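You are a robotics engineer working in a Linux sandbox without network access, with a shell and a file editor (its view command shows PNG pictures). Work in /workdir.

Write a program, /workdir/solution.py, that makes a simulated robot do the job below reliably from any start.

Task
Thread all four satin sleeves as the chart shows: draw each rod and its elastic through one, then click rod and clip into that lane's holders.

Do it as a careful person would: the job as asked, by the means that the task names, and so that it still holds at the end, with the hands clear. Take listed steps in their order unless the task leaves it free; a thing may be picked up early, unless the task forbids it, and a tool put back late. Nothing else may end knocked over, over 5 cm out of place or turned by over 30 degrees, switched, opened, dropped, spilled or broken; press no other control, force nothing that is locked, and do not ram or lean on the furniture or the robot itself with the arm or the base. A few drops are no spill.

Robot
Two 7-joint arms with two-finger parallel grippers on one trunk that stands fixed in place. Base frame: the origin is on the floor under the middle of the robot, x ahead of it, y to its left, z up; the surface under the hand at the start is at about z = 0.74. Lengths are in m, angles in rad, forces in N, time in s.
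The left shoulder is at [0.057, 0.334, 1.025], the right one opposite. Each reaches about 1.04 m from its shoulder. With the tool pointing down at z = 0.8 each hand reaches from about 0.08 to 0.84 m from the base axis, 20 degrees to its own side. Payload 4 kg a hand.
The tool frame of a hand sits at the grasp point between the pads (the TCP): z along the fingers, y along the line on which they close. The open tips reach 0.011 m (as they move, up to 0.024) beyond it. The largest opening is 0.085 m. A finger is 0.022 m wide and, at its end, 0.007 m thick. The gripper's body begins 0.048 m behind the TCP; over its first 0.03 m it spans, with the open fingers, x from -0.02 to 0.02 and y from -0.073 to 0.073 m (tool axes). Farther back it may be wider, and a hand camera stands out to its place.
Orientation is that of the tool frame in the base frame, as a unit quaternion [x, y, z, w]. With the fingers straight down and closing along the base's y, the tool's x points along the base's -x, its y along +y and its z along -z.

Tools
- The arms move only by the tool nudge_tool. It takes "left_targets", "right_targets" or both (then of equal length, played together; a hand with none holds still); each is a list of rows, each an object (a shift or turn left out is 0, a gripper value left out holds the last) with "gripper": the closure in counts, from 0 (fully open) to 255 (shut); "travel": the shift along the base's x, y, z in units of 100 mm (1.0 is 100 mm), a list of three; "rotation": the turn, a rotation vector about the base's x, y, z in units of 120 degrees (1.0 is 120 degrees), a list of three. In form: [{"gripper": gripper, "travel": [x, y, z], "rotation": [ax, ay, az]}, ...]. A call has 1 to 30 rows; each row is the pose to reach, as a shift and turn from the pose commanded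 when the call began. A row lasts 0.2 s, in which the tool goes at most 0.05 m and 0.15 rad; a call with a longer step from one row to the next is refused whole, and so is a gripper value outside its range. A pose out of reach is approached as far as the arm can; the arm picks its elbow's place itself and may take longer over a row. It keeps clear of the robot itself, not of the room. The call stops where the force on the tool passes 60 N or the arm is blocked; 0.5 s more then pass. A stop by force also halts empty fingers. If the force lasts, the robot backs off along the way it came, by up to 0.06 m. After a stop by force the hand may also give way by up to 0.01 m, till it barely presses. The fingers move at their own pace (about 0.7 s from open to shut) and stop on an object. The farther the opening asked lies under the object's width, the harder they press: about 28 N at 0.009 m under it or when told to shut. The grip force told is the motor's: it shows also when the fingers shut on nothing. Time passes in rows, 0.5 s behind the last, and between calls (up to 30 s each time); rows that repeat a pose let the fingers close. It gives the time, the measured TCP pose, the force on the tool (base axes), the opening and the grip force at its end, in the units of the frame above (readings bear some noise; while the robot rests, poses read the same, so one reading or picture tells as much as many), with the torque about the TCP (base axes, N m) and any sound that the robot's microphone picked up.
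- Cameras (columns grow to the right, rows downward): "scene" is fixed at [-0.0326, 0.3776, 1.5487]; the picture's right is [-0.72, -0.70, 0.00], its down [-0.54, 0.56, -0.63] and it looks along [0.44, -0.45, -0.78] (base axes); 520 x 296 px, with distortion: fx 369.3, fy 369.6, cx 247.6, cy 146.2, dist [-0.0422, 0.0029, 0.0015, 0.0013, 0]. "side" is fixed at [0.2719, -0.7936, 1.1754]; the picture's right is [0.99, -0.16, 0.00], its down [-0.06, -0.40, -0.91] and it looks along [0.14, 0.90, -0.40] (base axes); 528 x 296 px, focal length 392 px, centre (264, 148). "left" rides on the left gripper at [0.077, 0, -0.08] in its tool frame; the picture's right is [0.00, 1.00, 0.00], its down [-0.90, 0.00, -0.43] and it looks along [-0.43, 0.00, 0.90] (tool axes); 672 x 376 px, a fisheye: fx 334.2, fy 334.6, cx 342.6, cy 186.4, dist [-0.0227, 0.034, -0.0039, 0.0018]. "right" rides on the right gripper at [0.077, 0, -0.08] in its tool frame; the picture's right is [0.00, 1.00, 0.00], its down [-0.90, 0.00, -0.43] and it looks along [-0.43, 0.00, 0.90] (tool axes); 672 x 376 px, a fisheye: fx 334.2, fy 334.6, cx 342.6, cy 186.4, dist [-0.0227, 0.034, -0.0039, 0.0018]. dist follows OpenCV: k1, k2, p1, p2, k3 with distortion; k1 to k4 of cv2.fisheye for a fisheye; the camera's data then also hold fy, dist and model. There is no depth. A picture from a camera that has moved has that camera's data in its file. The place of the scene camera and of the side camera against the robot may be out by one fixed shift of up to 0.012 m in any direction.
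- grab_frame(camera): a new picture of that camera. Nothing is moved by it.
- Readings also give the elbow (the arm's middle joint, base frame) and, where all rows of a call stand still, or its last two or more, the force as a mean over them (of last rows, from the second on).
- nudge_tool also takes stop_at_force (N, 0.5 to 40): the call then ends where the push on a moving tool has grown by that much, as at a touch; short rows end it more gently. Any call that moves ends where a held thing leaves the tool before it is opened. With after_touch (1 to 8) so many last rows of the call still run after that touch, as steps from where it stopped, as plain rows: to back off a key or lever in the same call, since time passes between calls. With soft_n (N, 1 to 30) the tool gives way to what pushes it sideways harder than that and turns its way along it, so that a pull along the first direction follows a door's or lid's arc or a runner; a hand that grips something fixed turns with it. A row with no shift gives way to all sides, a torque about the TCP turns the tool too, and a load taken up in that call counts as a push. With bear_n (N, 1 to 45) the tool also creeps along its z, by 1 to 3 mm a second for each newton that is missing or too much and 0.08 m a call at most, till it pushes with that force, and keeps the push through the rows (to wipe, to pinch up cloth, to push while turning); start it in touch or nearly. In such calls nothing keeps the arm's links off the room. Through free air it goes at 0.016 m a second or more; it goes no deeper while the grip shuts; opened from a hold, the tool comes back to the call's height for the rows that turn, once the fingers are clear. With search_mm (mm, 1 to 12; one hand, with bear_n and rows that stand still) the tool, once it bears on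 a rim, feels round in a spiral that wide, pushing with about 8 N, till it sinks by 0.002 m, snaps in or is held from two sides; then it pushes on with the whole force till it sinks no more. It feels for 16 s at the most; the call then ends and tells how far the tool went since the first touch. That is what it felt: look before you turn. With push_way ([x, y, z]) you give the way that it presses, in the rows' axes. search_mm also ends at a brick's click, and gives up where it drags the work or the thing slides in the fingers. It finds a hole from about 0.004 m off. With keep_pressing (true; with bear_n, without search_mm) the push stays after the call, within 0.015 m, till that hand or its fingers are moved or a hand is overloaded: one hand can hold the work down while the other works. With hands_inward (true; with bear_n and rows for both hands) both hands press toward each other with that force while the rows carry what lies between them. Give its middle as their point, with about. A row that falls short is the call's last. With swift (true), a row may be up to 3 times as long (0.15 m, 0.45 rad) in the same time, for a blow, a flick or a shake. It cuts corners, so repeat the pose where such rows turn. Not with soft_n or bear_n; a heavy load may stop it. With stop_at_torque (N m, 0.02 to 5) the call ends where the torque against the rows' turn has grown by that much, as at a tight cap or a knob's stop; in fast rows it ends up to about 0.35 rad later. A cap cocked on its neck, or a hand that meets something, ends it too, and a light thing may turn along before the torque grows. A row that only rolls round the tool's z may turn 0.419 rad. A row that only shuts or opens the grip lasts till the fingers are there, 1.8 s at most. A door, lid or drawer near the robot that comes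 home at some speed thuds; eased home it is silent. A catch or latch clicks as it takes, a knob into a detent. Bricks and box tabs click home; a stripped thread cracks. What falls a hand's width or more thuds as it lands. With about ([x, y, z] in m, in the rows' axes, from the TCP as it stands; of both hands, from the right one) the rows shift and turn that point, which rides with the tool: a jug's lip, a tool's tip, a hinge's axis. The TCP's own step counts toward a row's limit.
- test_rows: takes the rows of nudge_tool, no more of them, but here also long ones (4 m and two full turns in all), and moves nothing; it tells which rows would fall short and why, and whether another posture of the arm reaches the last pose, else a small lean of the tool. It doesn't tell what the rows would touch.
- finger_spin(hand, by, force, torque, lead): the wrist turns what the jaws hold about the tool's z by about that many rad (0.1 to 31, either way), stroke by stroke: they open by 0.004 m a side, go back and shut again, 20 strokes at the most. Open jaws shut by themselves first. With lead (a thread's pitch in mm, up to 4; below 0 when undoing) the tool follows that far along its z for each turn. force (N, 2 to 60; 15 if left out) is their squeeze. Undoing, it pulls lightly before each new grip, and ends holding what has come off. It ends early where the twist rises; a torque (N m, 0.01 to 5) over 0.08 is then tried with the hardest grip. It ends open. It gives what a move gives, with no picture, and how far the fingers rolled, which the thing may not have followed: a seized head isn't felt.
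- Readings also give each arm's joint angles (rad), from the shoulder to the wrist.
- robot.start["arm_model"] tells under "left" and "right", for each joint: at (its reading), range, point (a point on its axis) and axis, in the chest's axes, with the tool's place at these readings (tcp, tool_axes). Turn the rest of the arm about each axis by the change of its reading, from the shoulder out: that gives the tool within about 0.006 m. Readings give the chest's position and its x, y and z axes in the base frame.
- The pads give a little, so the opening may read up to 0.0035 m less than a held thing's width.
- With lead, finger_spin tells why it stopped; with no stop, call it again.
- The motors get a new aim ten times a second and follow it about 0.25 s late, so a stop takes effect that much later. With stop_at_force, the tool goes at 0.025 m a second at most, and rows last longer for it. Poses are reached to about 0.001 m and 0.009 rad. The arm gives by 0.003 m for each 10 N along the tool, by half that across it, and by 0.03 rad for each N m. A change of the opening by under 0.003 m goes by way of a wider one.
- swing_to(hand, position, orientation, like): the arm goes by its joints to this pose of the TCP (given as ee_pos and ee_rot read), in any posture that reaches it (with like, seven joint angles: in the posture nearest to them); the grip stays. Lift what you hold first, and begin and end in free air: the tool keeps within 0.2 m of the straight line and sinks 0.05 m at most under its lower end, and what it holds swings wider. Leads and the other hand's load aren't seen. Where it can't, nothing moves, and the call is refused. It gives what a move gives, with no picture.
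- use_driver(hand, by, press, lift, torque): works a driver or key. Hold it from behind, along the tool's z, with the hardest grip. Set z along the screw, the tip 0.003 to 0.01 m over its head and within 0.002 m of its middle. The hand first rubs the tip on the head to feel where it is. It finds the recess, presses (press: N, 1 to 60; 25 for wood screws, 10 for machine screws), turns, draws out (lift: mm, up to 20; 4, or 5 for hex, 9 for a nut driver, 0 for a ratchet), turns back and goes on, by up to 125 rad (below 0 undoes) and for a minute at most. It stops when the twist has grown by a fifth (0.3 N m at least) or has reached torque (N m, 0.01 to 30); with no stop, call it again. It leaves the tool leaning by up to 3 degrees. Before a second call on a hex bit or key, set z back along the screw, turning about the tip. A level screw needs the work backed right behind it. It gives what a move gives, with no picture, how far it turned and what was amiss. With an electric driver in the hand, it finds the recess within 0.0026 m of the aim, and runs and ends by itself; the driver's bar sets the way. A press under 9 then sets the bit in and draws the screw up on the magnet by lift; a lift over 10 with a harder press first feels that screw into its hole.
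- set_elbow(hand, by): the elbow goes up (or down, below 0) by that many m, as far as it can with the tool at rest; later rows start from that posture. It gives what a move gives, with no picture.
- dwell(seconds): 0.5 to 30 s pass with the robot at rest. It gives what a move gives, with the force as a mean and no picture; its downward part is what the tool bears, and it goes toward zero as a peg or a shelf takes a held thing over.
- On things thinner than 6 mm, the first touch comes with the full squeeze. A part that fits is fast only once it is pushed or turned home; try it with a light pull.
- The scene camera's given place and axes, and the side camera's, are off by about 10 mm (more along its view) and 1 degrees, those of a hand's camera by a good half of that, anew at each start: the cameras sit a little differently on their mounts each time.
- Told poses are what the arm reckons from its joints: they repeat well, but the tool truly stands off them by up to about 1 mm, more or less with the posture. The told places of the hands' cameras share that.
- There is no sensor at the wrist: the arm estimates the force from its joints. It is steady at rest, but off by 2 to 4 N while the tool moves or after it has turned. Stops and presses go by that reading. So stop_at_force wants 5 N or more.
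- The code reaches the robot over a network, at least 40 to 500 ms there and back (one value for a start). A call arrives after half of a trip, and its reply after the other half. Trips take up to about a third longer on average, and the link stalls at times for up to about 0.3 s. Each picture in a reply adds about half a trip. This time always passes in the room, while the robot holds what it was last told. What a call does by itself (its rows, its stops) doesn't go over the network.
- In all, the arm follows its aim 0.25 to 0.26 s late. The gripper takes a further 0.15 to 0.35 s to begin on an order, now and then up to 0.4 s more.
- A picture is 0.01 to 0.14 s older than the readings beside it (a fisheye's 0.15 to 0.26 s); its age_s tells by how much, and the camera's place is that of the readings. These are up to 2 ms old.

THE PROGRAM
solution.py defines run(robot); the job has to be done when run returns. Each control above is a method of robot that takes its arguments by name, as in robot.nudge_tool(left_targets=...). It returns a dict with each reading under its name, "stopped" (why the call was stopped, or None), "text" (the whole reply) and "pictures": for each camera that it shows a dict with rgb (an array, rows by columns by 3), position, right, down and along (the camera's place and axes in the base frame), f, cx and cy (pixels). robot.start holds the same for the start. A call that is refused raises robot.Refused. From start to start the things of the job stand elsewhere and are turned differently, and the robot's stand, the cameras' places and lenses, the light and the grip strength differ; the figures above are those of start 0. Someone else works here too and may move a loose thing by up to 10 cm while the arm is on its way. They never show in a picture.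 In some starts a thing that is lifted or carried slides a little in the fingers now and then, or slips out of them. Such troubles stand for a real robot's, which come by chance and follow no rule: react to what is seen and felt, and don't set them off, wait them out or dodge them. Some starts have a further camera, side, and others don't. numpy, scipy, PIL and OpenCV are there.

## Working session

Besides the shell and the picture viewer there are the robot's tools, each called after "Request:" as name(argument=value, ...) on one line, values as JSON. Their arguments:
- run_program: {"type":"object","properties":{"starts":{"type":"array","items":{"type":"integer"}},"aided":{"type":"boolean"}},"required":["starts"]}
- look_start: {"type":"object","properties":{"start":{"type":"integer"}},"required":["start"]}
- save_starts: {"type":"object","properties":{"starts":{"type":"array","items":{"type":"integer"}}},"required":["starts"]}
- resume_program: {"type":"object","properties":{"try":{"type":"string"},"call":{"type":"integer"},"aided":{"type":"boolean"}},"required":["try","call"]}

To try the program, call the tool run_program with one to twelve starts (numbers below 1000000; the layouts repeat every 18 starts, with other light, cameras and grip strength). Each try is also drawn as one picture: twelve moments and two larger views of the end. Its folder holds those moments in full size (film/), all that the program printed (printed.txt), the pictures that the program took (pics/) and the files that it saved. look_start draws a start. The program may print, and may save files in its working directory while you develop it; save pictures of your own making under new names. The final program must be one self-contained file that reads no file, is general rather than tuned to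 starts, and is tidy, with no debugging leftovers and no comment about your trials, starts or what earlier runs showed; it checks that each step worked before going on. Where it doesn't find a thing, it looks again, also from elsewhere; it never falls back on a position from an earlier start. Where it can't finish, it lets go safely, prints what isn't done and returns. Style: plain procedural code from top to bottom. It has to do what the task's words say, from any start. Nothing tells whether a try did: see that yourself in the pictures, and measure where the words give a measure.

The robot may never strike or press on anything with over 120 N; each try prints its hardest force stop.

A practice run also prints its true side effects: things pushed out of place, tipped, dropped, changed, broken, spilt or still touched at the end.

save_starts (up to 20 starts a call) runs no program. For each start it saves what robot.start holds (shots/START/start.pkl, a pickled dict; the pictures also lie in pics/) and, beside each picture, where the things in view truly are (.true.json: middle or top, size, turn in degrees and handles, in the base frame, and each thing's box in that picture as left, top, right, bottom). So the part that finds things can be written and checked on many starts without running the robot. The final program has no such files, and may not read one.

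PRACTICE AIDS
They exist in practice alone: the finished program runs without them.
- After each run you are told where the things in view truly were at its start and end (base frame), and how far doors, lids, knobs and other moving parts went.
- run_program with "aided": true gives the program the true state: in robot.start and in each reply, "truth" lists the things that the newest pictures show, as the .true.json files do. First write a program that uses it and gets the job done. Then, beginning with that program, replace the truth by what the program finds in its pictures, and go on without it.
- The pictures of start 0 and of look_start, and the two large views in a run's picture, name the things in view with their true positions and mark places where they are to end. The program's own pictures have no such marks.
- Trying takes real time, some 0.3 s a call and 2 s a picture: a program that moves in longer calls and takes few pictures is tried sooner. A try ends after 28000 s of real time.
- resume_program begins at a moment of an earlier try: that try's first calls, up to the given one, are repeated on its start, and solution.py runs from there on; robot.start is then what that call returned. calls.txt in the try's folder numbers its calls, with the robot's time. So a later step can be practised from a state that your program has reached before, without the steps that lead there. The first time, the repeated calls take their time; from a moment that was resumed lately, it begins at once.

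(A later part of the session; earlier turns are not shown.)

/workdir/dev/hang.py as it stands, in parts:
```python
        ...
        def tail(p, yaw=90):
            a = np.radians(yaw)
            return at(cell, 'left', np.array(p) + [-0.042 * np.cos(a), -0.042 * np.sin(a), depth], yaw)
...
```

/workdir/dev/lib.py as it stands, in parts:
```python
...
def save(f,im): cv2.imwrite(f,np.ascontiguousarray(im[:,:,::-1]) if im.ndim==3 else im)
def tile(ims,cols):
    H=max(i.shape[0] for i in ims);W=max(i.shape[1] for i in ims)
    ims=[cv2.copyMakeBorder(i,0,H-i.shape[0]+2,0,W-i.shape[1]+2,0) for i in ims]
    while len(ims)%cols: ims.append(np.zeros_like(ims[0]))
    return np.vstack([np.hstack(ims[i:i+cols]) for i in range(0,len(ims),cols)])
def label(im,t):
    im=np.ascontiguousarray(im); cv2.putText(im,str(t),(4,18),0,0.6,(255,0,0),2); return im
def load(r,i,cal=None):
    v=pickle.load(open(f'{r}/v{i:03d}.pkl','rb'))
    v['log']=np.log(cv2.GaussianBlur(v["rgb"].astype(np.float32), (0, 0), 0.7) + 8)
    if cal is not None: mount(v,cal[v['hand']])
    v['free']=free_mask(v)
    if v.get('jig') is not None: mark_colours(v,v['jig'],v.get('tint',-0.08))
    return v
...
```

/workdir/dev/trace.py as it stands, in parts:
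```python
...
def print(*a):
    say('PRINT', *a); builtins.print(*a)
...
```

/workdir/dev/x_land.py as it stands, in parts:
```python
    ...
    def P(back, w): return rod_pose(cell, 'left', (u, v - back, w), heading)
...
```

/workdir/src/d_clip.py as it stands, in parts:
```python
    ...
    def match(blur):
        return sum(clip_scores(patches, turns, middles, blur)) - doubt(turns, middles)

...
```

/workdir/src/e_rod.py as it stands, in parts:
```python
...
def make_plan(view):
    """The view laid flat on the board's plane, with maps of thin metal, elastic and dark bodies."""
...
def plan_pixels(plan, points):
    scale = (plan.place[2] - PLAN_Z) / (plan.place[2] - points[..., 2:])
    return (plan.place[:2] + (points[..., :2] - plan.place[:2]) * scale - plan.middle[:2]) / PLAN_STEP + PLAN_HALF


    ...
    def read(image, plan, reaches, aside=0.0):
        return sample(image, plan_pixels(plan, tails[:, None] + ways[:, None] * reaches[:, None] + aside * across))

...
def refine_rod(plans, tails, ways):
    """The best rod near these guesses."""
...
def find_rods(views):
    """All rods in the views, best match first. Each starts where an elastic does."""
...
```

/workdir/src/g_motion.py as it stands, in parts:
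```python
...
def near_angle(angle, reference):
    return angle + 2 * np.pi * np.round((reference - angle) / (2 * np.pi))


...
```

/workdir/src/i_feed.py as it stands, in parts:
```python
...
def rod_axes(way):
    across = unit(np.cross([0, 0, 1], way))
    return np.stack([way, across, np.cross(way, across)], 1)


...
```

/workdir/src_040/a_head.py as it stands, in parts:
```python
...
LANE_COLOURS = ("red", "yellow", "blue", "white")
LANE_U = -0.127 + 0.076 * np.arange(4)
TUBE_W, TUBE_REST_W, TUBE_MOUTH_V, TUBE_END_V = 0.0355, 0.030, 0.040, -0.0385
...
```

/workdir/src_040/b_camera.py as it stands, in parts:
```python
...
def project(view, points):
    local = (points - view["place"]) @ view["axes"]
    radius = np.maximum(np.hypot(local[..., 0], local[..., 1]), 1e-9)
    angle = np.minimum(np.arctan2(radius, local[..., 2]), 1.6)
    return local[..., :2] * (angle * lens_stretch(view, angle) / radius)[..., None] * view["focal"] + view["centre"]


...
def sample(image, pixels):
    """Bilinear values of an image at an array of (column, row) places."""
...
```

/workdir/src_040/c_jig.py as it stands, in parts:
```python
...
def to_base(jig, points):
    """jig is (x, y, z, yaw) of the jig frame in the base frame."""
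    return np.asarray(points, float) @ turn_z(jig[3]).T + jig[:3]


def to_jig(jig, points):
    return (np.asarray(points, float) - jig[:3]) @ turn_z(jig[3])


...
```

View /workdir/v/m.png

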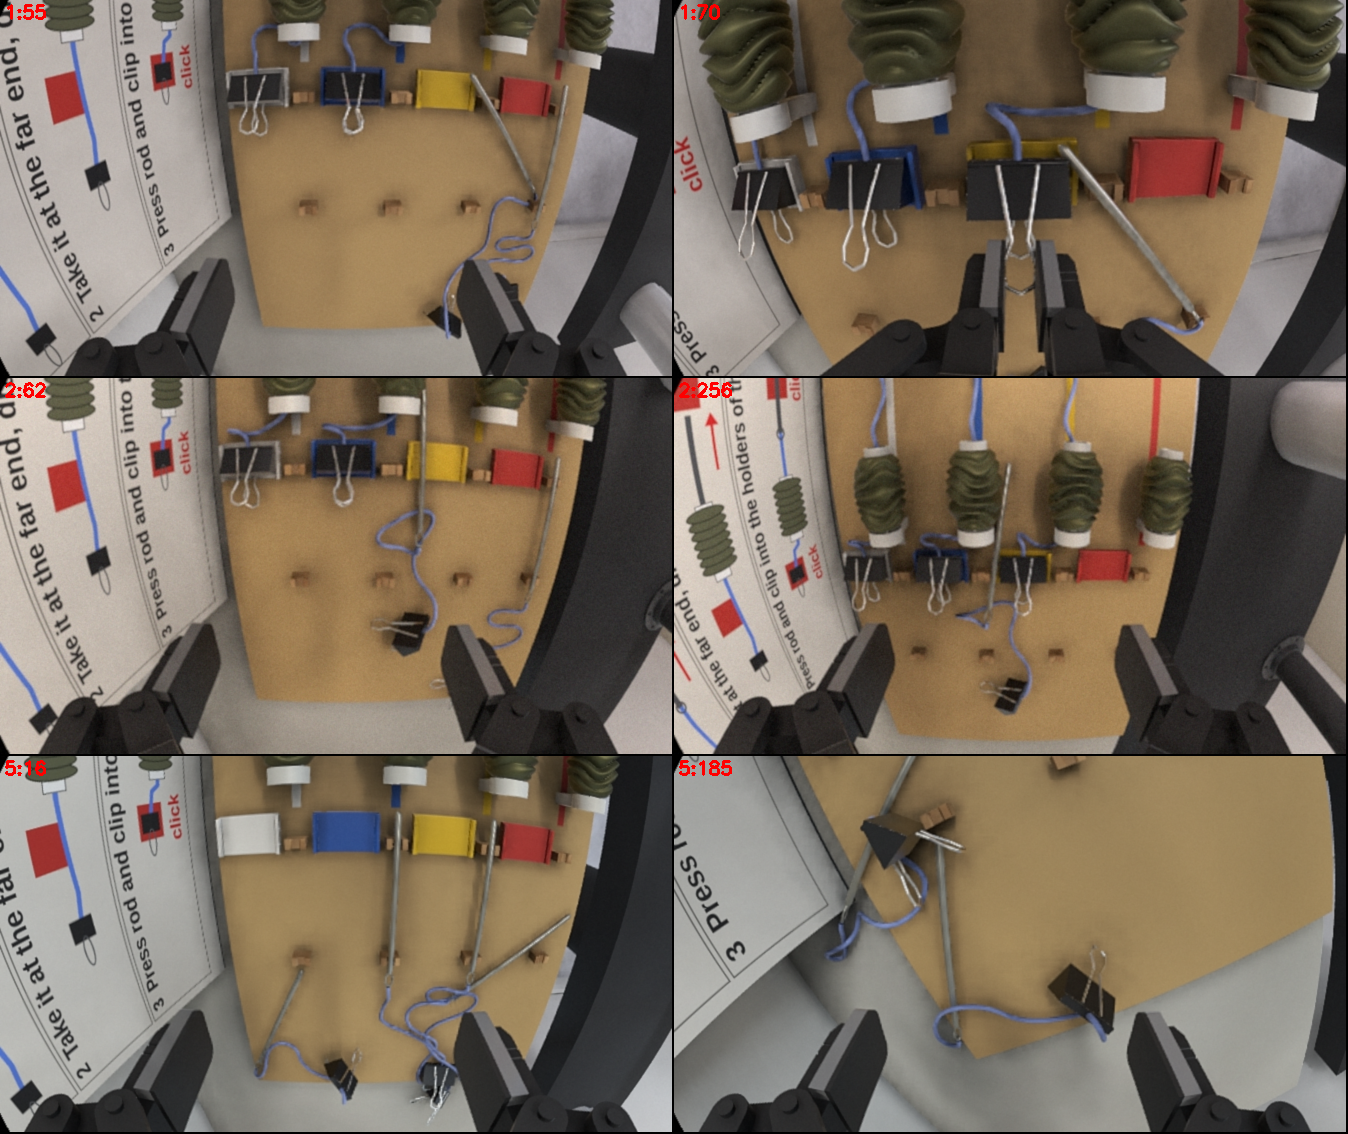

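```bash
cd /workdir; awk '/> FAULT lrod/{f=1} f' runs/041_start5/log.txt | grep 'PRINT\|inspect_rod\|clear_reach\|landing\|^> feed\|FAULT\|stopped in' | sed 's/: the force on the tool.*//' | cut -c1-150 | head -50; echo; awk '/> FAULT rrod/{f=1} f' runs/041_start4/log.txt | grep 'PRINT\|find_drawn\|find_nose\|find_eye\|^> \|FAULT\|stopped in' | sed 's/: the force on the tool.*//' | cut -c1-150 | head -42
```

```text
> FAULT lrod [90.0, 253.0, 276.3]
PRINT white lane: injected slip
> feed_rod 3
  = inspect_rod [rod [143.3, 295.4, 2.9]>[83.9, 157.6, 3.2] 0.71 0.44 err [-19.1, -40.7, 1.2] yaw 1.4, []]
  = clear_reach 0.045
   . 95.0 l [122.4, 253.6, 25.7] [66.0, 0.0, -7.0] F [-0.1, 0.5, 1.9] w 0.0202 e 0.4 stopped in row 10 (left hand)
PRINT white lane: the fingers didn't close on the rod alone
> feed_rod 3
  = inspect_rod [rod [-52.0, 208.1, 14.0]>[-51.6, 58.1, 13.9] 0.82 0.67 err [1.1, -1.3, 0.1] yaw -0.1, []]
  = clear_reach 0.045
  = landing_place [0.06, 0.32]
  = landing_place [0.01, 0.29]
> FAULT plan 2 lclip 0.551
> feed_rod 2
  = inspect_rod [rod [-41.1, 242.1, 3.0]>[-156.9, 146.7, 3.0] 0.79 0.46 err [-0.2, -0.8, 0.2] yaw 0.2, []]
  = clear_reach 0.045
   . 311.8 l [-76.6, 213.6, 23.7] [40.0, -0.0, 0.0] F [0.2, -0.8, 1.1] w 0.0205 e 0.38 stopped in row 10 (left hand)
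  = landing_place [0.03, 0.32]
  = landing_place [-0.01, 0.32]
> FAULT plan 1 rrod 0.208
> feed_rod 1
  = inspect_rod [rod [193.7, 213.5, 3.0]>[61.2, 143.3, 2.9] 0.56 0.44 err [-0.8, -1.1, 1.4] yaw -0.4, []]
  = clear_reach 0.045
   . 678.3 l [149.8, 192.4, 30.2] [27.0, 0.0, -12.0] F [-0.9, -0.5, 0.5] w 0.0194 e 0.39 stopped in row 10 (left hand)
PRINT yellow lane: the fingers met something beside the rod
> feed_rod 1
  = inspect_rod [rod [194.1, 214.4, 2.3]>[61.8, 143.7, 2.3] 0.56 0.43 err [-0.2, -0.7, 0.7] yaw -0.3, []]
  = clear_reach 0.057
   . 705.4 l [142.0, 186.9, 31.2] [28.0, 0.0, -4.0] F [-0.8, 0.1, 1.8] w 0.0202 e 0.39 stopped in row 10 (left hand)
PRINT yellow lane: the fingers met something beside the rod
> feed_rod 1
  = inspect_rod [rod [202.3, 217.2, -0.2]>[69.1, 148.4, 3.0] 0.51 0.64 err [7.6, 3.1, -0.3] yaw -1.0, []]
  = clear_reach 0.045
   . 733.6 l [154.2, 196.5, 27.0] [27.0, -0.0, -16.0] F [0.5, 0.3, 1.0] w 0.0194 e 0.38 stopped in row 10 (left hand)
PRINT yellow lane: the fingers didn't close on the rod alone
> feed_rod 1
  = inspect_rod [rod [192.7, 216.5, 2.7]>[71.1, 128.6, 2.8] 0.58 0.46 err [-0.2, -0.1, 1.1] yaw 0.5, []]
  = clear_reach 0.028
   . 767.0 l [158.8, 202.1, 32.6] [35.0, -0.0, -25.0] F [0.2, -0.3, 0.4] w 0.0205 e 0.35 stopped in row 9 (left hand)
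PRINT yellow lane: the fingers met something beside the rod
> feed_rod 1
  = inspect_rod [rod [192.8, 215.9, 2.9]>[70.8, 128.6, 2.4] 0.57 0.55 err [-0.2, -0.3, 0.9] yaw 0.3, []]
  = clear_reach 0.052
   . 796.2 l [143.6, 184.1, 33.3] [35.0, 0.0, -14.0] F [0.7, -0.2, 2.0] w 0.0205 e 0.38 stopped in row 9 (left hand)
PRINT yellow lane: the fingers met something beside the rod
> feed_rod 1
  = inspect_rod [rod [192.9, 216.0, 1.7]>[71.0, 128.6, 1.7] 0.59 0.52 err [-0.1, -0.2, 0.0] yaw 0.4, []]
  = clear_reach 0.052
   . 825.5 l [142.6, 184.9, 33.8] [36.0, 0.0, -14.0] F [-0.6, -1.1, 3.3] w 0.0205 e 0.38 stopped in row 9 (left hand)
PRINT yellow lane: the fingers met something beside the rod

> FAULT rrod [25.0, 47.4, 34.5]
PRINT blue lane: injected slip
> recover
> take_nose 2
  = find_drawn_rod None
  = find_nose rod [25.0, 75.5, 30.0]>[25.0, -74.5, 30.0] 0.00 0.00 err [1.2, 31.8, -1.0] yaw 4.4
> grip_rod 0.1295
> draw_through 2
> press_clip 2
> lay_rod 2
  = find_eye eye off 21.8 roll 45 [0.37 0.51 0.33 0.49] true [24.9, -206.8, 15.9] off -31.3 tilt 46
PRINT blue lane: the rod doesn't lie in its holder
> recover
> take_nose 2
  = find_drawn_rod None
  = find_nose rod [25.0, 76.0, 30.0]>[25.0, -74.0, 30.0] 0.00 0.00 err [75.2, -133.1, 16.1] yaw -0.6
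> grip_rod 0.13
   . 360.1 r [26.1, -53.3, 76.2] [-90.0, 0.0, -0.0] F [1.1, -0.8, 2.0] w 0.0196 e -0.16 stopped in row 4 (right hand)
PRINT blue lane: the fingers met something beside the rod
> recover
> take_nose 2
  = find_drawn_rod None
  = find_nose rod [25.0, 74.0, 30.0]>[25.0, -76.0, 30.0] 0.00 0.00 err [75.2, -135.7, 16.1] yaw -0.6
> grip_rod 0.128
   . 377.0 r [24.8, -53.9, 73.6] [-91.0, -0.0, -0.0] F [-1.2, 1.7, -0.2] w 0.0204 e -0.15 stopped in row 4 (right hand)
PRINT blue lane: the fingers met something beside the rod
> recover
> take_nose 2
  = find_drawn_rod None
  = find_nose rod [25.0, 74.5, 30.0]>[25.0, -75.5, 30.0] 0.00 0.00 err [75.4, -135.3, 16.1] yaw -0.6
> grip_rod 0.1285
   . 394.2 r [24.3, -54.0, 68.9] [-90.0, 0.0, 0.0] F [1.3, -1.0, 0.4] w 0.0204 e -0.16 stopped in row 5 (right hand)
PRINT blue lane: the fingers met something beside the rod
> recover
> take_nose 2
  = find_drawn_rod None
  = find_nose rod [25.0, 75.0, 30.0]>[25.0, -75.0, 30.0] 0.00 0.00 err [75.3, -134.8, 16.1] yaw -0.6
> grip_rod 0.129
   . 412.1 r [25.5, -53.7, 64.5] [-91.0, 0.0, 0.0] F [-0.4, 0.2, 1.3] w 0.02 e -0.16 stopped in row 7 (right hand)
PRINT blue lane: the fingers met something beside the rod
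> recover
> take_nose 2
```

```bash
cd /workdir; awk '/> FAULT rrod/{f=1} f' runs/041_start4/log.txt | grep 'view\|find_nose\|find_drawn' | cut -c1-60 | tr '\n' ';' | sed 's/   \. view//g' | cut -c1-900;  awk '/> FAULT lrod/{f=1} f' runs/041_start5/log.txt | grep 'view\|^> ' | cut -c1-30 | tr '\n' ';' | sed 's/   \. view//g; s/ left//g; s/ right/r/g' | cut -c1-900
```

```text
 45 right; 46 right; 47 right; 48 right;  = find_drawn_rod None;  = find_nose rod [25.0, 75.5, 30.0]>[25.0, -74.5, 30.0] 0.0; 49 right; 50 left; 51 right; 52 right; 53 right; 54 right; 55 right; 56 right;  = find_drawn_rod None;  = find_nose rod [25.0, 76.0, 30.0]>[25.0, -74.0, 30.0] 0.0; 57 right; 58 right; 59 right; 60 right; 61 right;  = find_drawn_rod None;  = find_nose rod [25.0, 74.0, 30.0]>[25.0, -76.0, 30.0] 0.0; 62 right; 63 right; 64 right; 65 right; 66 right;  = find_drawn_rod None;  = find_nose rod [25.0, 74.5, 30.0]>[25.0, -75.5, 30.0] 0.0; 67 right; 68 right; 69 right; 70 right; 71 right;  = find_drawn_rod None;  = find_nose rod [25.0, 75.0, 30.0]>[25.0, -75.0, 30.0] 0.0; 72 right; 73 right; 74 right; 75 right; 76 right;  = find_drawn_rod None;  = find_nose rod [25.0, 74.5, 30.0]>[25.0, -75.5, 30.0] 0.0; 77 right; 78 right; 79 right; 80 right; 81 right;  = find_drawn_rod No
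> FAULT lrod [90.0, 253.0, 276;> recover;> feed_rod 3; 16; 17; 18; 19;> grip_rod 0.045; 20;> recover;> feed_rod 3; 21; 22; 23; 24;> grip_rod 0.045; 25;> land_clip 3; 26;> push_rod_in 3;> push_rod_on 3 0.017;> take_clip 3; 27; 28;> push_clip_over; 29; 30;> push_clip_over; 31; 32; 33; 34;> take_nose 3; 35r; 36r;> grip_rod 0.1375; 37r;> draw_through 3;> press_clip 3; 38;> lay_rod 3; 39r; 40r;> roll_rod 3 [-1];> press_rod 3;> FAULT plan 2 lclip 0.551;> feed_rod 2; 41; 42; 43; 44; 45; 46;> grip_rod 0.045; 47;> land_clip 2; 48;> push_rod_in 2;> push_rod_on 2 0.017;> take_clip 2; 49; 50;> push_clip_over; 51; 52;> push_clip_over; 53; 54; 55; 56;> take_nose 2; 57r; 58r;> grip_rod 0.137; 59r;> draw_through 2;> press_clip 2; 60;> lay_rod 2; 61r; 62r;> roll_rod 2 [-1];> press_rod 2; 63r; 64r;> roll_rod 2 [0];> press_rod 2; 65r; 66r;> roll_rod 2 [0];> press_rod 2; 67r; 68r;> roll_rod 2 [1, -1]; 69r; 
```

```bash
cd /workdir; python - <<'E'
exec(open('/workdir/dev/lib.py').read())
L=[('runs/041_start4',45),('runs/041_start4',53),('runs/041_start4',55),('runs/041_start4',56),('runs/041_start5',18),('runs/041_start5',20)]
save('/workdir/v/m.png',tile([label(load(r,i)['rgb'].copy(),r[-1]+':'+str(i)) for r,i in L],2))
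E
cat dev/lib.py
```

```text
import glob,pickle,json,time,sys,os
for _f in sorted(glob.glob('/workdir/src/[a-y]_*.py')):
    exec(compile(open(_f).read(),_f,'exec'))
def save(f,im): cv2.imwrite(f,np.ascontiguousarray(im[:,:,::-1]) if im.ndim==3 else im)
def tile(ims,cols):
    H=max(i.shape[0] for i in ims);W=max(i.shape[1] for i in ims)
    ims=[cv2.copyMakeBorder(i,0,H-i.shape[0]+2,0,W-i.shape[1]+2,0) for i in ims]
    while len(ims)%cols: ims.append(np.zeros_like(ims[0]))
    return np.vstack([np.hstack(ims[i:i+cols]) for i in range(0,len(ims),cols)])
def label(im,t):
    im=np.ascontiguousarray(im); cv2.putText(im,str(t),(4,18),0,0.6,(255,0,0),2); return im
def load(r,i,cal=None):
    v=pickle.load(open(f'{r}/v{i:03d}.pkl','rb'))
    v['log']=np.log(cv2.GaussianBlur(v["rgb"].astype(np.float32), (0, 0), 0.7) + 8)
    if cal is not None: mount(v,cal[v['hand']])
    v['free']=free_mask(v)
    if v.get('jig') is not None: mark_colours(v,v['jig'],v.get('tint',-0.08))
    return v
SURVEY={s:(f'runs/011_start{s}' if s in (1,3,5,6,10,13,16,17) else f'runs/009_start{s}' if s in (2,8,14) else f'runs/010_start{s}') for s in range(18)}
def survey(s,ids=range(23)):
    r=SURVEY[s]
    if not os.path.exists(r+'/cal.pk'):
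        V=[load(r,i) for i in range(9)]
        for v in V: mount(v,np.zeros(6))
        j=find_jig(V[:2]); z={h:np.zeros(6) for h in HANDS}
        j1,e,sh1=fit_jig(V[:2],j,z,(12,6,3),True); j2,e,sh=fit_jig(V,j1,e,(6,3,2),True)
        pickle.dump((j2,e),open(r+'/cal.pk','wb'))
    j,e=pickle.load(open(r+'/cal.pk','rb'))
    T=json.load(open(f'shots/{s}/pics/000_scene.true.json'))['things']
    tint=camera_tint(load(r,6,e),j); V=[load(r,i,e) for i in ids]
    for v in V: mark_colours(v,j,tint)
    return j,V,T
def mosaic(j,V,ur=(-0.22,0.25),vr=(0.03,0.47),step=0.0008):
    U,W=np.meshgrid(np.arange(*ur,step),np.arange(*vr,step),indexing='ij')
    H=np.where((abs(U)<0.167)&(abs(W)<0.36),0.002,-0.010)
    P=to_base(j,np.stack([U,W,H],-1)); best=np.zeros(U.shape); out=np.zeros(U.shape+(3,),np.uint8)
    for v in V:
        px=project(v,P); d=P-v['place']; q=sample(v['free'],px)*(-d[...,2])/np.linalg.norm(d,axis=-1)**3
        m=q>best; best[m]=q[m]; out[m]=sample(v['rgb'],px)[m]
    return out
def crop(v,P,r=60,sc=2,im=None):
    c=project(v,np.asarray(P,float)); im=v['rgb'] if im is None else im
    M=np.array([[sc,0,sc*(r-c[0])],[0,sc,sc*(r-c[1])]],float)
    return cv2.warpAffine(im,M,(2*r*sc,2*r*sc),flags=cv2.INTER_CUBIC),M
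```

View /workdir/v/m.png

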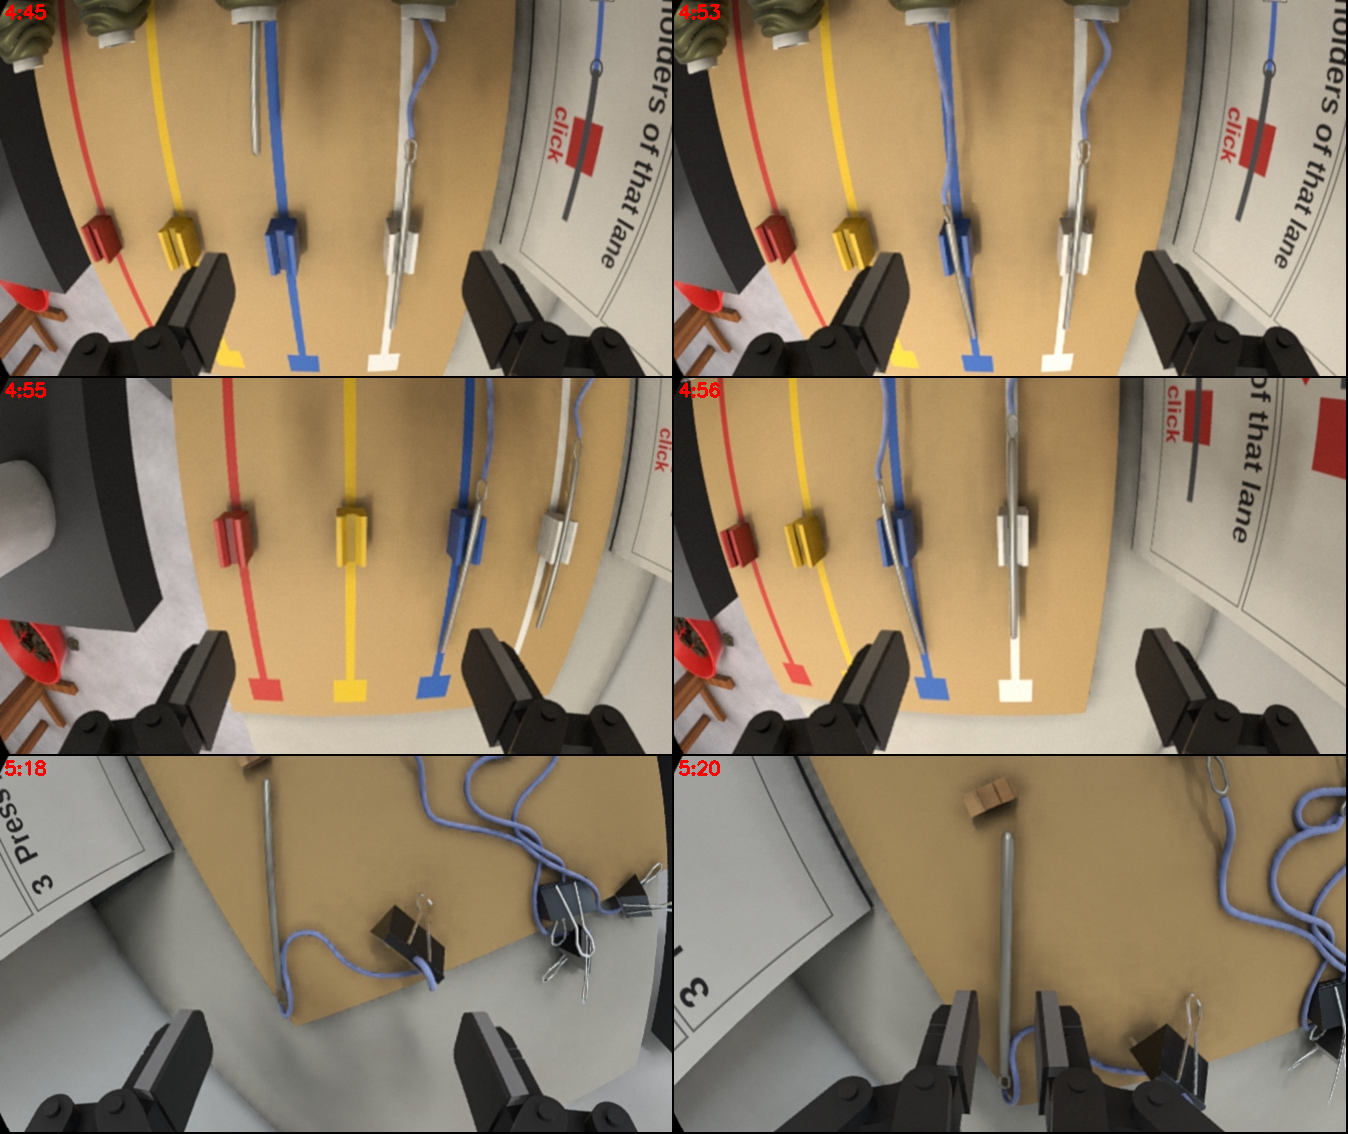

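```bash
cd /workdir; cat > dev/t_grey.py <<'E'
exec(open('/workdir/dev/lib.py').read())
import collections
rng=np.random.default_rng(0)
rows=[]
for r in sorted(glob.glob('runs/039_*'))+sorted(glob.glob('runs/041_*')):
    fs=sorted(glob.glob(r+'/v*.pkl'))[10:70]
    S=collections.defaultdict(list)
    for f in fs[::3]:
        v=load(r,int(f[-7:-4]))
        if v['jig'] is None or not v['truth']: continue
        j=v['jig']
        def add(name,P):
            px=project(v,P); ok=sample(v['open'],px)>0.99
            L=sample(v['log'],px)[ok]; b=sample(v['blue'],px)[ok]
            S[name]+=list(np.c_[b,L[:,0]-L[:,1],L[:,1]-lev])
        us,vs=np.meshgrid(np.linspace(-.15,.15,20),np.linspace(-.3,.3,40)); px=project(v,to_base(j,np.stack([us,vs,0*us],-1)))
        ok=sample(v['open'],px)>0.99
        if ok.sum()<20: continue
        lev=np.median(sample(v['log'],px)[ok][:,1])
        for t in v['truth']:
            if t['name']=='jig rod' and 0.764<t['centre'][2]<0.773:
                w=np.array([np.cos(np.radians(t['yaw'])),np.sin(np.radians(t['yaw'])),0])
                add('rod',np.array(t['centre'])+np.linspace(-0.05,0.06,20)[:,None]*w)
        for k,c in enumerate(LANE_COLOURS): add(c,to_base(j,[(LANE_U[k],vv,0) for vv in np.linspace(-0.335,-0.28,8)]))
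        add('board',to_base(j,[(u+0.038,vv,0) for u in LANE_U[:3] for vv in np.linspace(-0.3,-0.1,8)]))
    print(r[5:], ' | '.join('%s %s'%(k,' '.join('%.2f/%.2f/%.2f'%tuple(np.percentile(np.array(S[k])[:,c],[10,50,90])) for c in ((0,1,2) if k=='rod' else (0,2) if k=='white' else ())) or np.median(S[k],0).round(2).tolist()) for k in ('rod','white','board') if len(S[k])))
E
python dev/t_grey.py
```

```text
039_start110 rod -0.18/-0.09/0.00 -0.00/0.03/0.08 -0.20/-0.05/0.17 | white 0.03/0.07/0.07 0.36/0.36/0.45 | board [-0.4399999976158142, 0.17000000178813934, 0.05000000074505806]
039_start111 rod -0.36/-0.21/-0.01 0.04/0.15/0.21 -0.43/-0.26/0.07 | white 0.03/0.05/0.05 0.42/0.44/0.45 | board [-0.4399999976158142, 0.1899999976158142, 0.05999999865889549]
039_start112 rod -0.43/-0.33/-0.11 0.02/0.10/0.14 -0.55/-0.29/-0.14 | white -0.01/-0.00/0.01 0.42/0.43/0.45 | board [-0.4399999976158142, 0.15000000596046448, 0.05000000074505806]
039_start113 rod -0.08/-0.03/-0.00 0.03/0.04/0.07 -0.00/0.08/0.34 | white 0.01/0.02/0.02 0.44/0.44/0.45 | board [-0.44999998807907104, 0.20000000298023224, 0.05000000074505806]
039_start114 rod -0.41/-0.30/0.01 -0.00/0.13/0.18 -0.50/-0.25/0.18 | white -0.02/0.01/0.02 0.42/0.50/0.54 | board [-0.4300000071525574, 0.15000000596046448, 0.05999999865889549]
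039_start115 rod -0.23/-0.13/-0.02 0.06/0.10/0.14 -0.29/-0.15/0.15 | white 0.02/0.10/0.13 0.39/0.46/0.50 | board [-0.4300000071525574, 0.20999999344348907, 0.05000000074505806]
039_start116 rod -0.34/-0.22/0.00 0.00/0.09/0.14 -0.41/-0.22/0.22 | white 0.01/0.02/0.02 0.48/0.48/0.51 | board [-0.4399999976158142, 0.1599999964237213, 0.07000000029802322]
039_start117 rod -0.17/-0.08/-0.01 0.03/0.06/0.09 -0.20/-0.05/0.31 | white 0.02/0.02/0.02 0.49/0.49/0.49 | board [-0.44999998807907104, 0.20999999344348907, 0.05999999865889549]
039_start118 rod -0.21/-0.05/0.02 -0.02/0.00/0.07 -0.29/0.10/0.35 | white 0.01/0.01/0.01 0.47/0.48/0.48 | board [-0.4399999976158142, 0.15000000596046448, 0.09000000357627869]
039_start119 rod -0.09/-0.05/-0.01 -0.04/-0.02/0.01 -0.01/0.09/0.32 | white 0.00/0.01/0.02 0.51/0.52/0.53 | board [-0.4300000071525574, 0.18000000715255737, 0.07000000029802322]
041_start0 rod -0.21/-0.06/0.00 0.01/0.06/0.13 -0.27/-0.05/0.28 | white 0.01/0.05/0.06 0.46/0.48/0.51 | board [-0.4300000071525574, 0.17000000178813934, 0.07999999821186066]
041_start1 rod -0.30/-0.21/-0.04 0.05/0.12/0.17 -0.38/-0.20/-0.01 | white 0.01/0.02/0.03 0.56/0.57/0.58 | board [-0.4399999976158142, 0.14000000059604645, 0.07999999821186066]
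041_start2 rod -0.16/-0.07/-0.01 0.06/0.09/0.13 -0.23/-0.10/0.08 | white 0.04/0.04/0.04 0.45/0.45/0.46 | board [-0.41999998688697815, 0.20999999344348907, 0.05999999865889549]
041_start3 rod -0.15/-0.06/-0.01 0.00/0.02/0.06 -0.28/-0.15/0.07 | white 0.02/0.03/0.07 0.39/0.42/0.44 | board [-0.41999998688697815, 0.15000000596046448, 0.03999999910593033]
041_start4 rod -0.20/-0.04/0.02 0.03/0.06/0.12 -0.25/0.00/0.18 | white 0.03/0.05/0.08 0.43/0.45/0.48 | board [-0.4300000071525574, 0.1899999976158142, 0.07999999821186066]
041_start5 rod -0.07/-0.02/0.03 -0.01/0.01/0.03 -0.17/-0.00/0.20 | white 0.01/0.03/0.03 0.42/0.43/0.46 | board [-0.41999998688697815, 0.17000000178813934, 0.09000000357627869]
```

```bash
cd /workdir; nproc; ls dev; cat > dev/t_rods.py <<'E'
import os; os.environ['OMP_NUM_THREADS']='1'; os.environ['OPENBLAS_NUM_THREADS']='1'
exec(open('/workdir/dev/lib.py').read())
cv2.setNumThreads(1)
import multiprocessing as mp
def cases(r):
    ids=[]; out=[]; on=False; n=0
    for l in open(r+'/log.txt'):
        if l.startswith('> feed_rod'): ids=[]; on=True; n+=1
        elif l.startswith('>'): on=False
        m=re.match(r'   \. view (\d+) left',l)
        if m and on: ids.append(int(m.group(1)))
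        if '= find_rods' in l and len(ids) in (2,4,8): out.append((r,'f',tuple(ids)))
        if '= inspect_rod' in l or "isn't where it was seen" in l: out.append((r,'i',tuple(ids)))
        if n>7: break
    return out
def job(c):
    global RANDOM
    RANDOM=np.random.default_rng(0)
    r,kind,ids=c
    V=[load(r,i) for i in ids]; j=V[-1]['jig']
    T={}
    for v in V:
        for t in v['truth']:
            if t['name']=='jig rod' and to_jig(j,t['centre'])[1]>0.03: T[tuple(np.round(t['centre'],2))]=t
    T=list(T.values())
    def err(rod,t):
        d=(rod.tail+rod.nose)/2-t['centre']; ya=near_angle(np.arctan2(rod.way[1],rod.way[0])-np.radians(t['yaw']),0)
        return np.array([d@rod.way*1000,d@rod_axes(rod.way)[:,1]*1000,d[2]*1000,ya*57.3])
    good=lambda e:abs(e[0])<9 and abs(e[1])<4 and abs(e[3])<5
    rods=[x for x in find_rods(V if kind=='f' else V[:-2]) if to_jig(j,x.tail)[1]>TUBE_END_V]
    if kind=='f':
        miss=[t for t in T if not any(good(err(x,t)) for x in rods)]
        false=[x for x in rods if not any(good(err(x,t)) for t in T)]
        return c,len(T),[(to_jig(j,t['centre'])*1000).round().tolist()+[t['yaw']] for t in miss],[(round(x.shaft,2),round(x.ends,2),min((err(x,t) for t in T),key=lambda e:np.abs(e).sum()).round().tolist() if T else None) for x in false]
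    if not rods: return c,None,None,None
    x=min(rods,key=lambda x:np.linalg.norm(((x.tail+x.nose)/2-(V[-1]['tcp']+V[-2]['tcp'])/2)[:2]))
    x=measure_rod(V[-2:],x) if 'measure_rod' in globals() else refine_rod([make_plan(v) for v in V[-2:]],x.tail[None],x.way[None])
    return c,min((err(x,t) for t in T),key=lambda e:np.abs(e).sum()),x.shaft,x.ends
if __name__=='__main__':
    C=[c for p in sys.argv[1:] for r in sorted(glob.glob('runs/'+p+'*')) for c in cases(r)]
    with mp.Pool(os.cpu_count()) as P: R=P.map(job,C,1)
    F=[x for x in R if x[0][1]=='f']
    print('find: rods',sum(x[1] for x in F),'missed',sum(len(x[2]) for x in F),'false',sum(len(x[3]) for x in F))
    for c,n,miss,false in F:
        if (miss and len(c[2])>2) or false or (miss and '041' in c[0]): print(' ',c[0][5:],c[2][0],len(c[2]),miss,false)
    Iq=[x for x in R if x[0][1]=='i' and x[1] is not None]; E=np.array([x[1] for x in Iq])
    print('inspect',len(E),'p50',np.median(abs(E),0).round(1),'p90',np.percentile(abs(E),90,0).round(1),'shaft/ends p5',np.percentile([x[2:] for x in Iq],5,0).round(2))
    for c,e,s,n in Iq:
        if abs(e[0])>4 or abs(e[1])>2.5 or abs(e[2])>3.5 or abs(e[3])>2 or s<0.3 or n<0.2: print(' ',c[0][5:],c[2][-2],e.round(1),round(s,2),round(n,2))
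E
time python dev/t_rods.py 039 041 2>&1 | cut -c1-200
```

```text
2
base0.py
base1.py
build.sh
cal0.pk
camlib.py
common.py
drag.py
ed.py
final.sh
fitlib.py
hang.py
lg.sh
lib.py
measure_jig.py
mont.py
old
show.py
stub.py
survey.py
t_clip.py
t_drawn.py
t_eye.py
t_eye0.py
t_eye2.py
t_grey.py
t_held.py
t_held2.py
t_held3.py
t_hid.py
t_nose.py
t_post.py
t_post2.py
t_post3.py
t_press.py
t_rod.py
t_rodall.py
t_roll.py
t_seq.py
t_stand.py
t_tmp.py
t_v.py
t_z.py
trace.py
x_elbow.py
x_fault.py
x_land.py
x_press.py
x_rand.py
x_seat.py
x_stub.py
x_twist.py
find: rods 188 missed 22 false 4
  039_start110 73 4 [[-127.0, 134.0, 14.0, -89.0]] []
  039_start115 72 2 [[-116.0, 138.0, 2.0, -91.0]] [(np.float64(0.48), np.float64(0.28), [-37.0, -0.0, 1.0, 1.0])]
  039_start118 10 2 [[-115.0, 232.0, 2.0, -177.0]] [(np.float64(0.62), np.float64(0.74), [-2.0, -4.0, -5.0, -1.0])]
  039_start118 26 2 [[133.0, 173.0, 2.0, -56.0]] [(np.float64(0.5), np.float64(0.43), [-11.0, -3.0, 3.0, 1.0])]
  041_start1 55 2 [[-76.0, 118.0, 12.0, -50.0]] []
  041_start1 55 4 [[-76.0, 117.0, 12.0, -50.0]] []
  041_start2 130 2 [[11.0, 56.0, 12.0, -97.0]] []
  041_start2 130 4 [[11.0, 56.0, 12.0, -97.0]] []
  041_start2 130 8 [[11.0, 56.0, 12.0, -97.0]] []
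  041_start2 138 2 [[11.0, 56.0, 12.0, -97.0]] []
  041_start2 138 4 [[10.0, 56.0, 12.0, -97.0]] []
  041_start2 138 8 [[10.0, 56.0, 12.0, -97.0]] []
  041_start5 21 2 [[-100.0, 188.0, 4.0, -142.0]] [(np.float64(0.51), np.float64(0.66), [16.0, 0.0, -0.0, -0.0])]
  041_start5 41 2 [[131.0, 268.0, 3.0, -114.0]] []
  041_start5 41 4 [[131.0, 268.0, 3.0, -114.0]] []
  041_start5 75 2 [[131.0, 268.0, 3.0, -114.0]] []
  041_start5 75 4 [[131.0, 268.0, 3.0, -114.0]] []
  041_start5 82 2 [[131.0, 268.0, 3.0, -114.0]] []
  041_start5 82 4 [[131.0, 269.0, 3.0, -114.0]] []
  041_start5 89 2 [[131.0, 269.0, 3.0, -114.0]] []
  041_start5 89 4 [[131.0, 269.0, 3.0, -114.0]] []
inspect 65 p50 [1.3 1.1 0.9 0.3] p90 [3.3 1.7 1.8 0.6] shaft/ends p5 [0.57 0.46]
  039_start118 28 [-4.4 -1.8 -1.5  0.1] 0.63 0.76
  041_start2 64 [-0.4 -1.  -1.3  0. ] 0.28 0.55
  041_start4 127 [-3.6  0.6 -3.6 -0.7] 0.64 0.8
  041_start5 18 [45.5 -1.3  1.9  1.7] 0.7 0.47
real	1m21.376s
user	2m33.693s
sys	0m4.555s
```

```bash
cd /workdir; cat > dev/t_map.py <<'E'
exec(open('/workdir/dev/lib.py').read())
ims=[]
for a in sys.argv[1:]:
    r,s,i,u,w=a.split(':'); v=load(f'runs/{r}_start{s}',int(i)); p=make_plan(v); j=v['jig']
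    U,W=np.meshgrid(float(u)/1000+np.linspace(0.08,-0.08,220),float(w)/1000+np.linspace(-0.11,0.11,300))
    P=to_base(j,np.stack([U,W,0*U+0.004],-1))
    m=sample(p.maps,plan_pixels(p,P))
    ims+=[label(sample(v['rgb'],project(v,P)),s+':'+i),(np.dstack([m[...,0],m[...,0]*0.8+0.2*(1-m[...,2]),m[...,1]])*255).clip(0,255).astype(np.uint8)]
save('/workdir/v/m.png',tile(ims,6))
E
python dev/t_map.py 041:1:55:-76:118 041:1:56:-76:118 041:2:63:0:70 041:2:131:0:70 041:2:64:0:70 041:5:41:131:268 041:5:18:131:268 039:110:73:-127:134 039:110:74:-127:134
```

```text
(no output)
```

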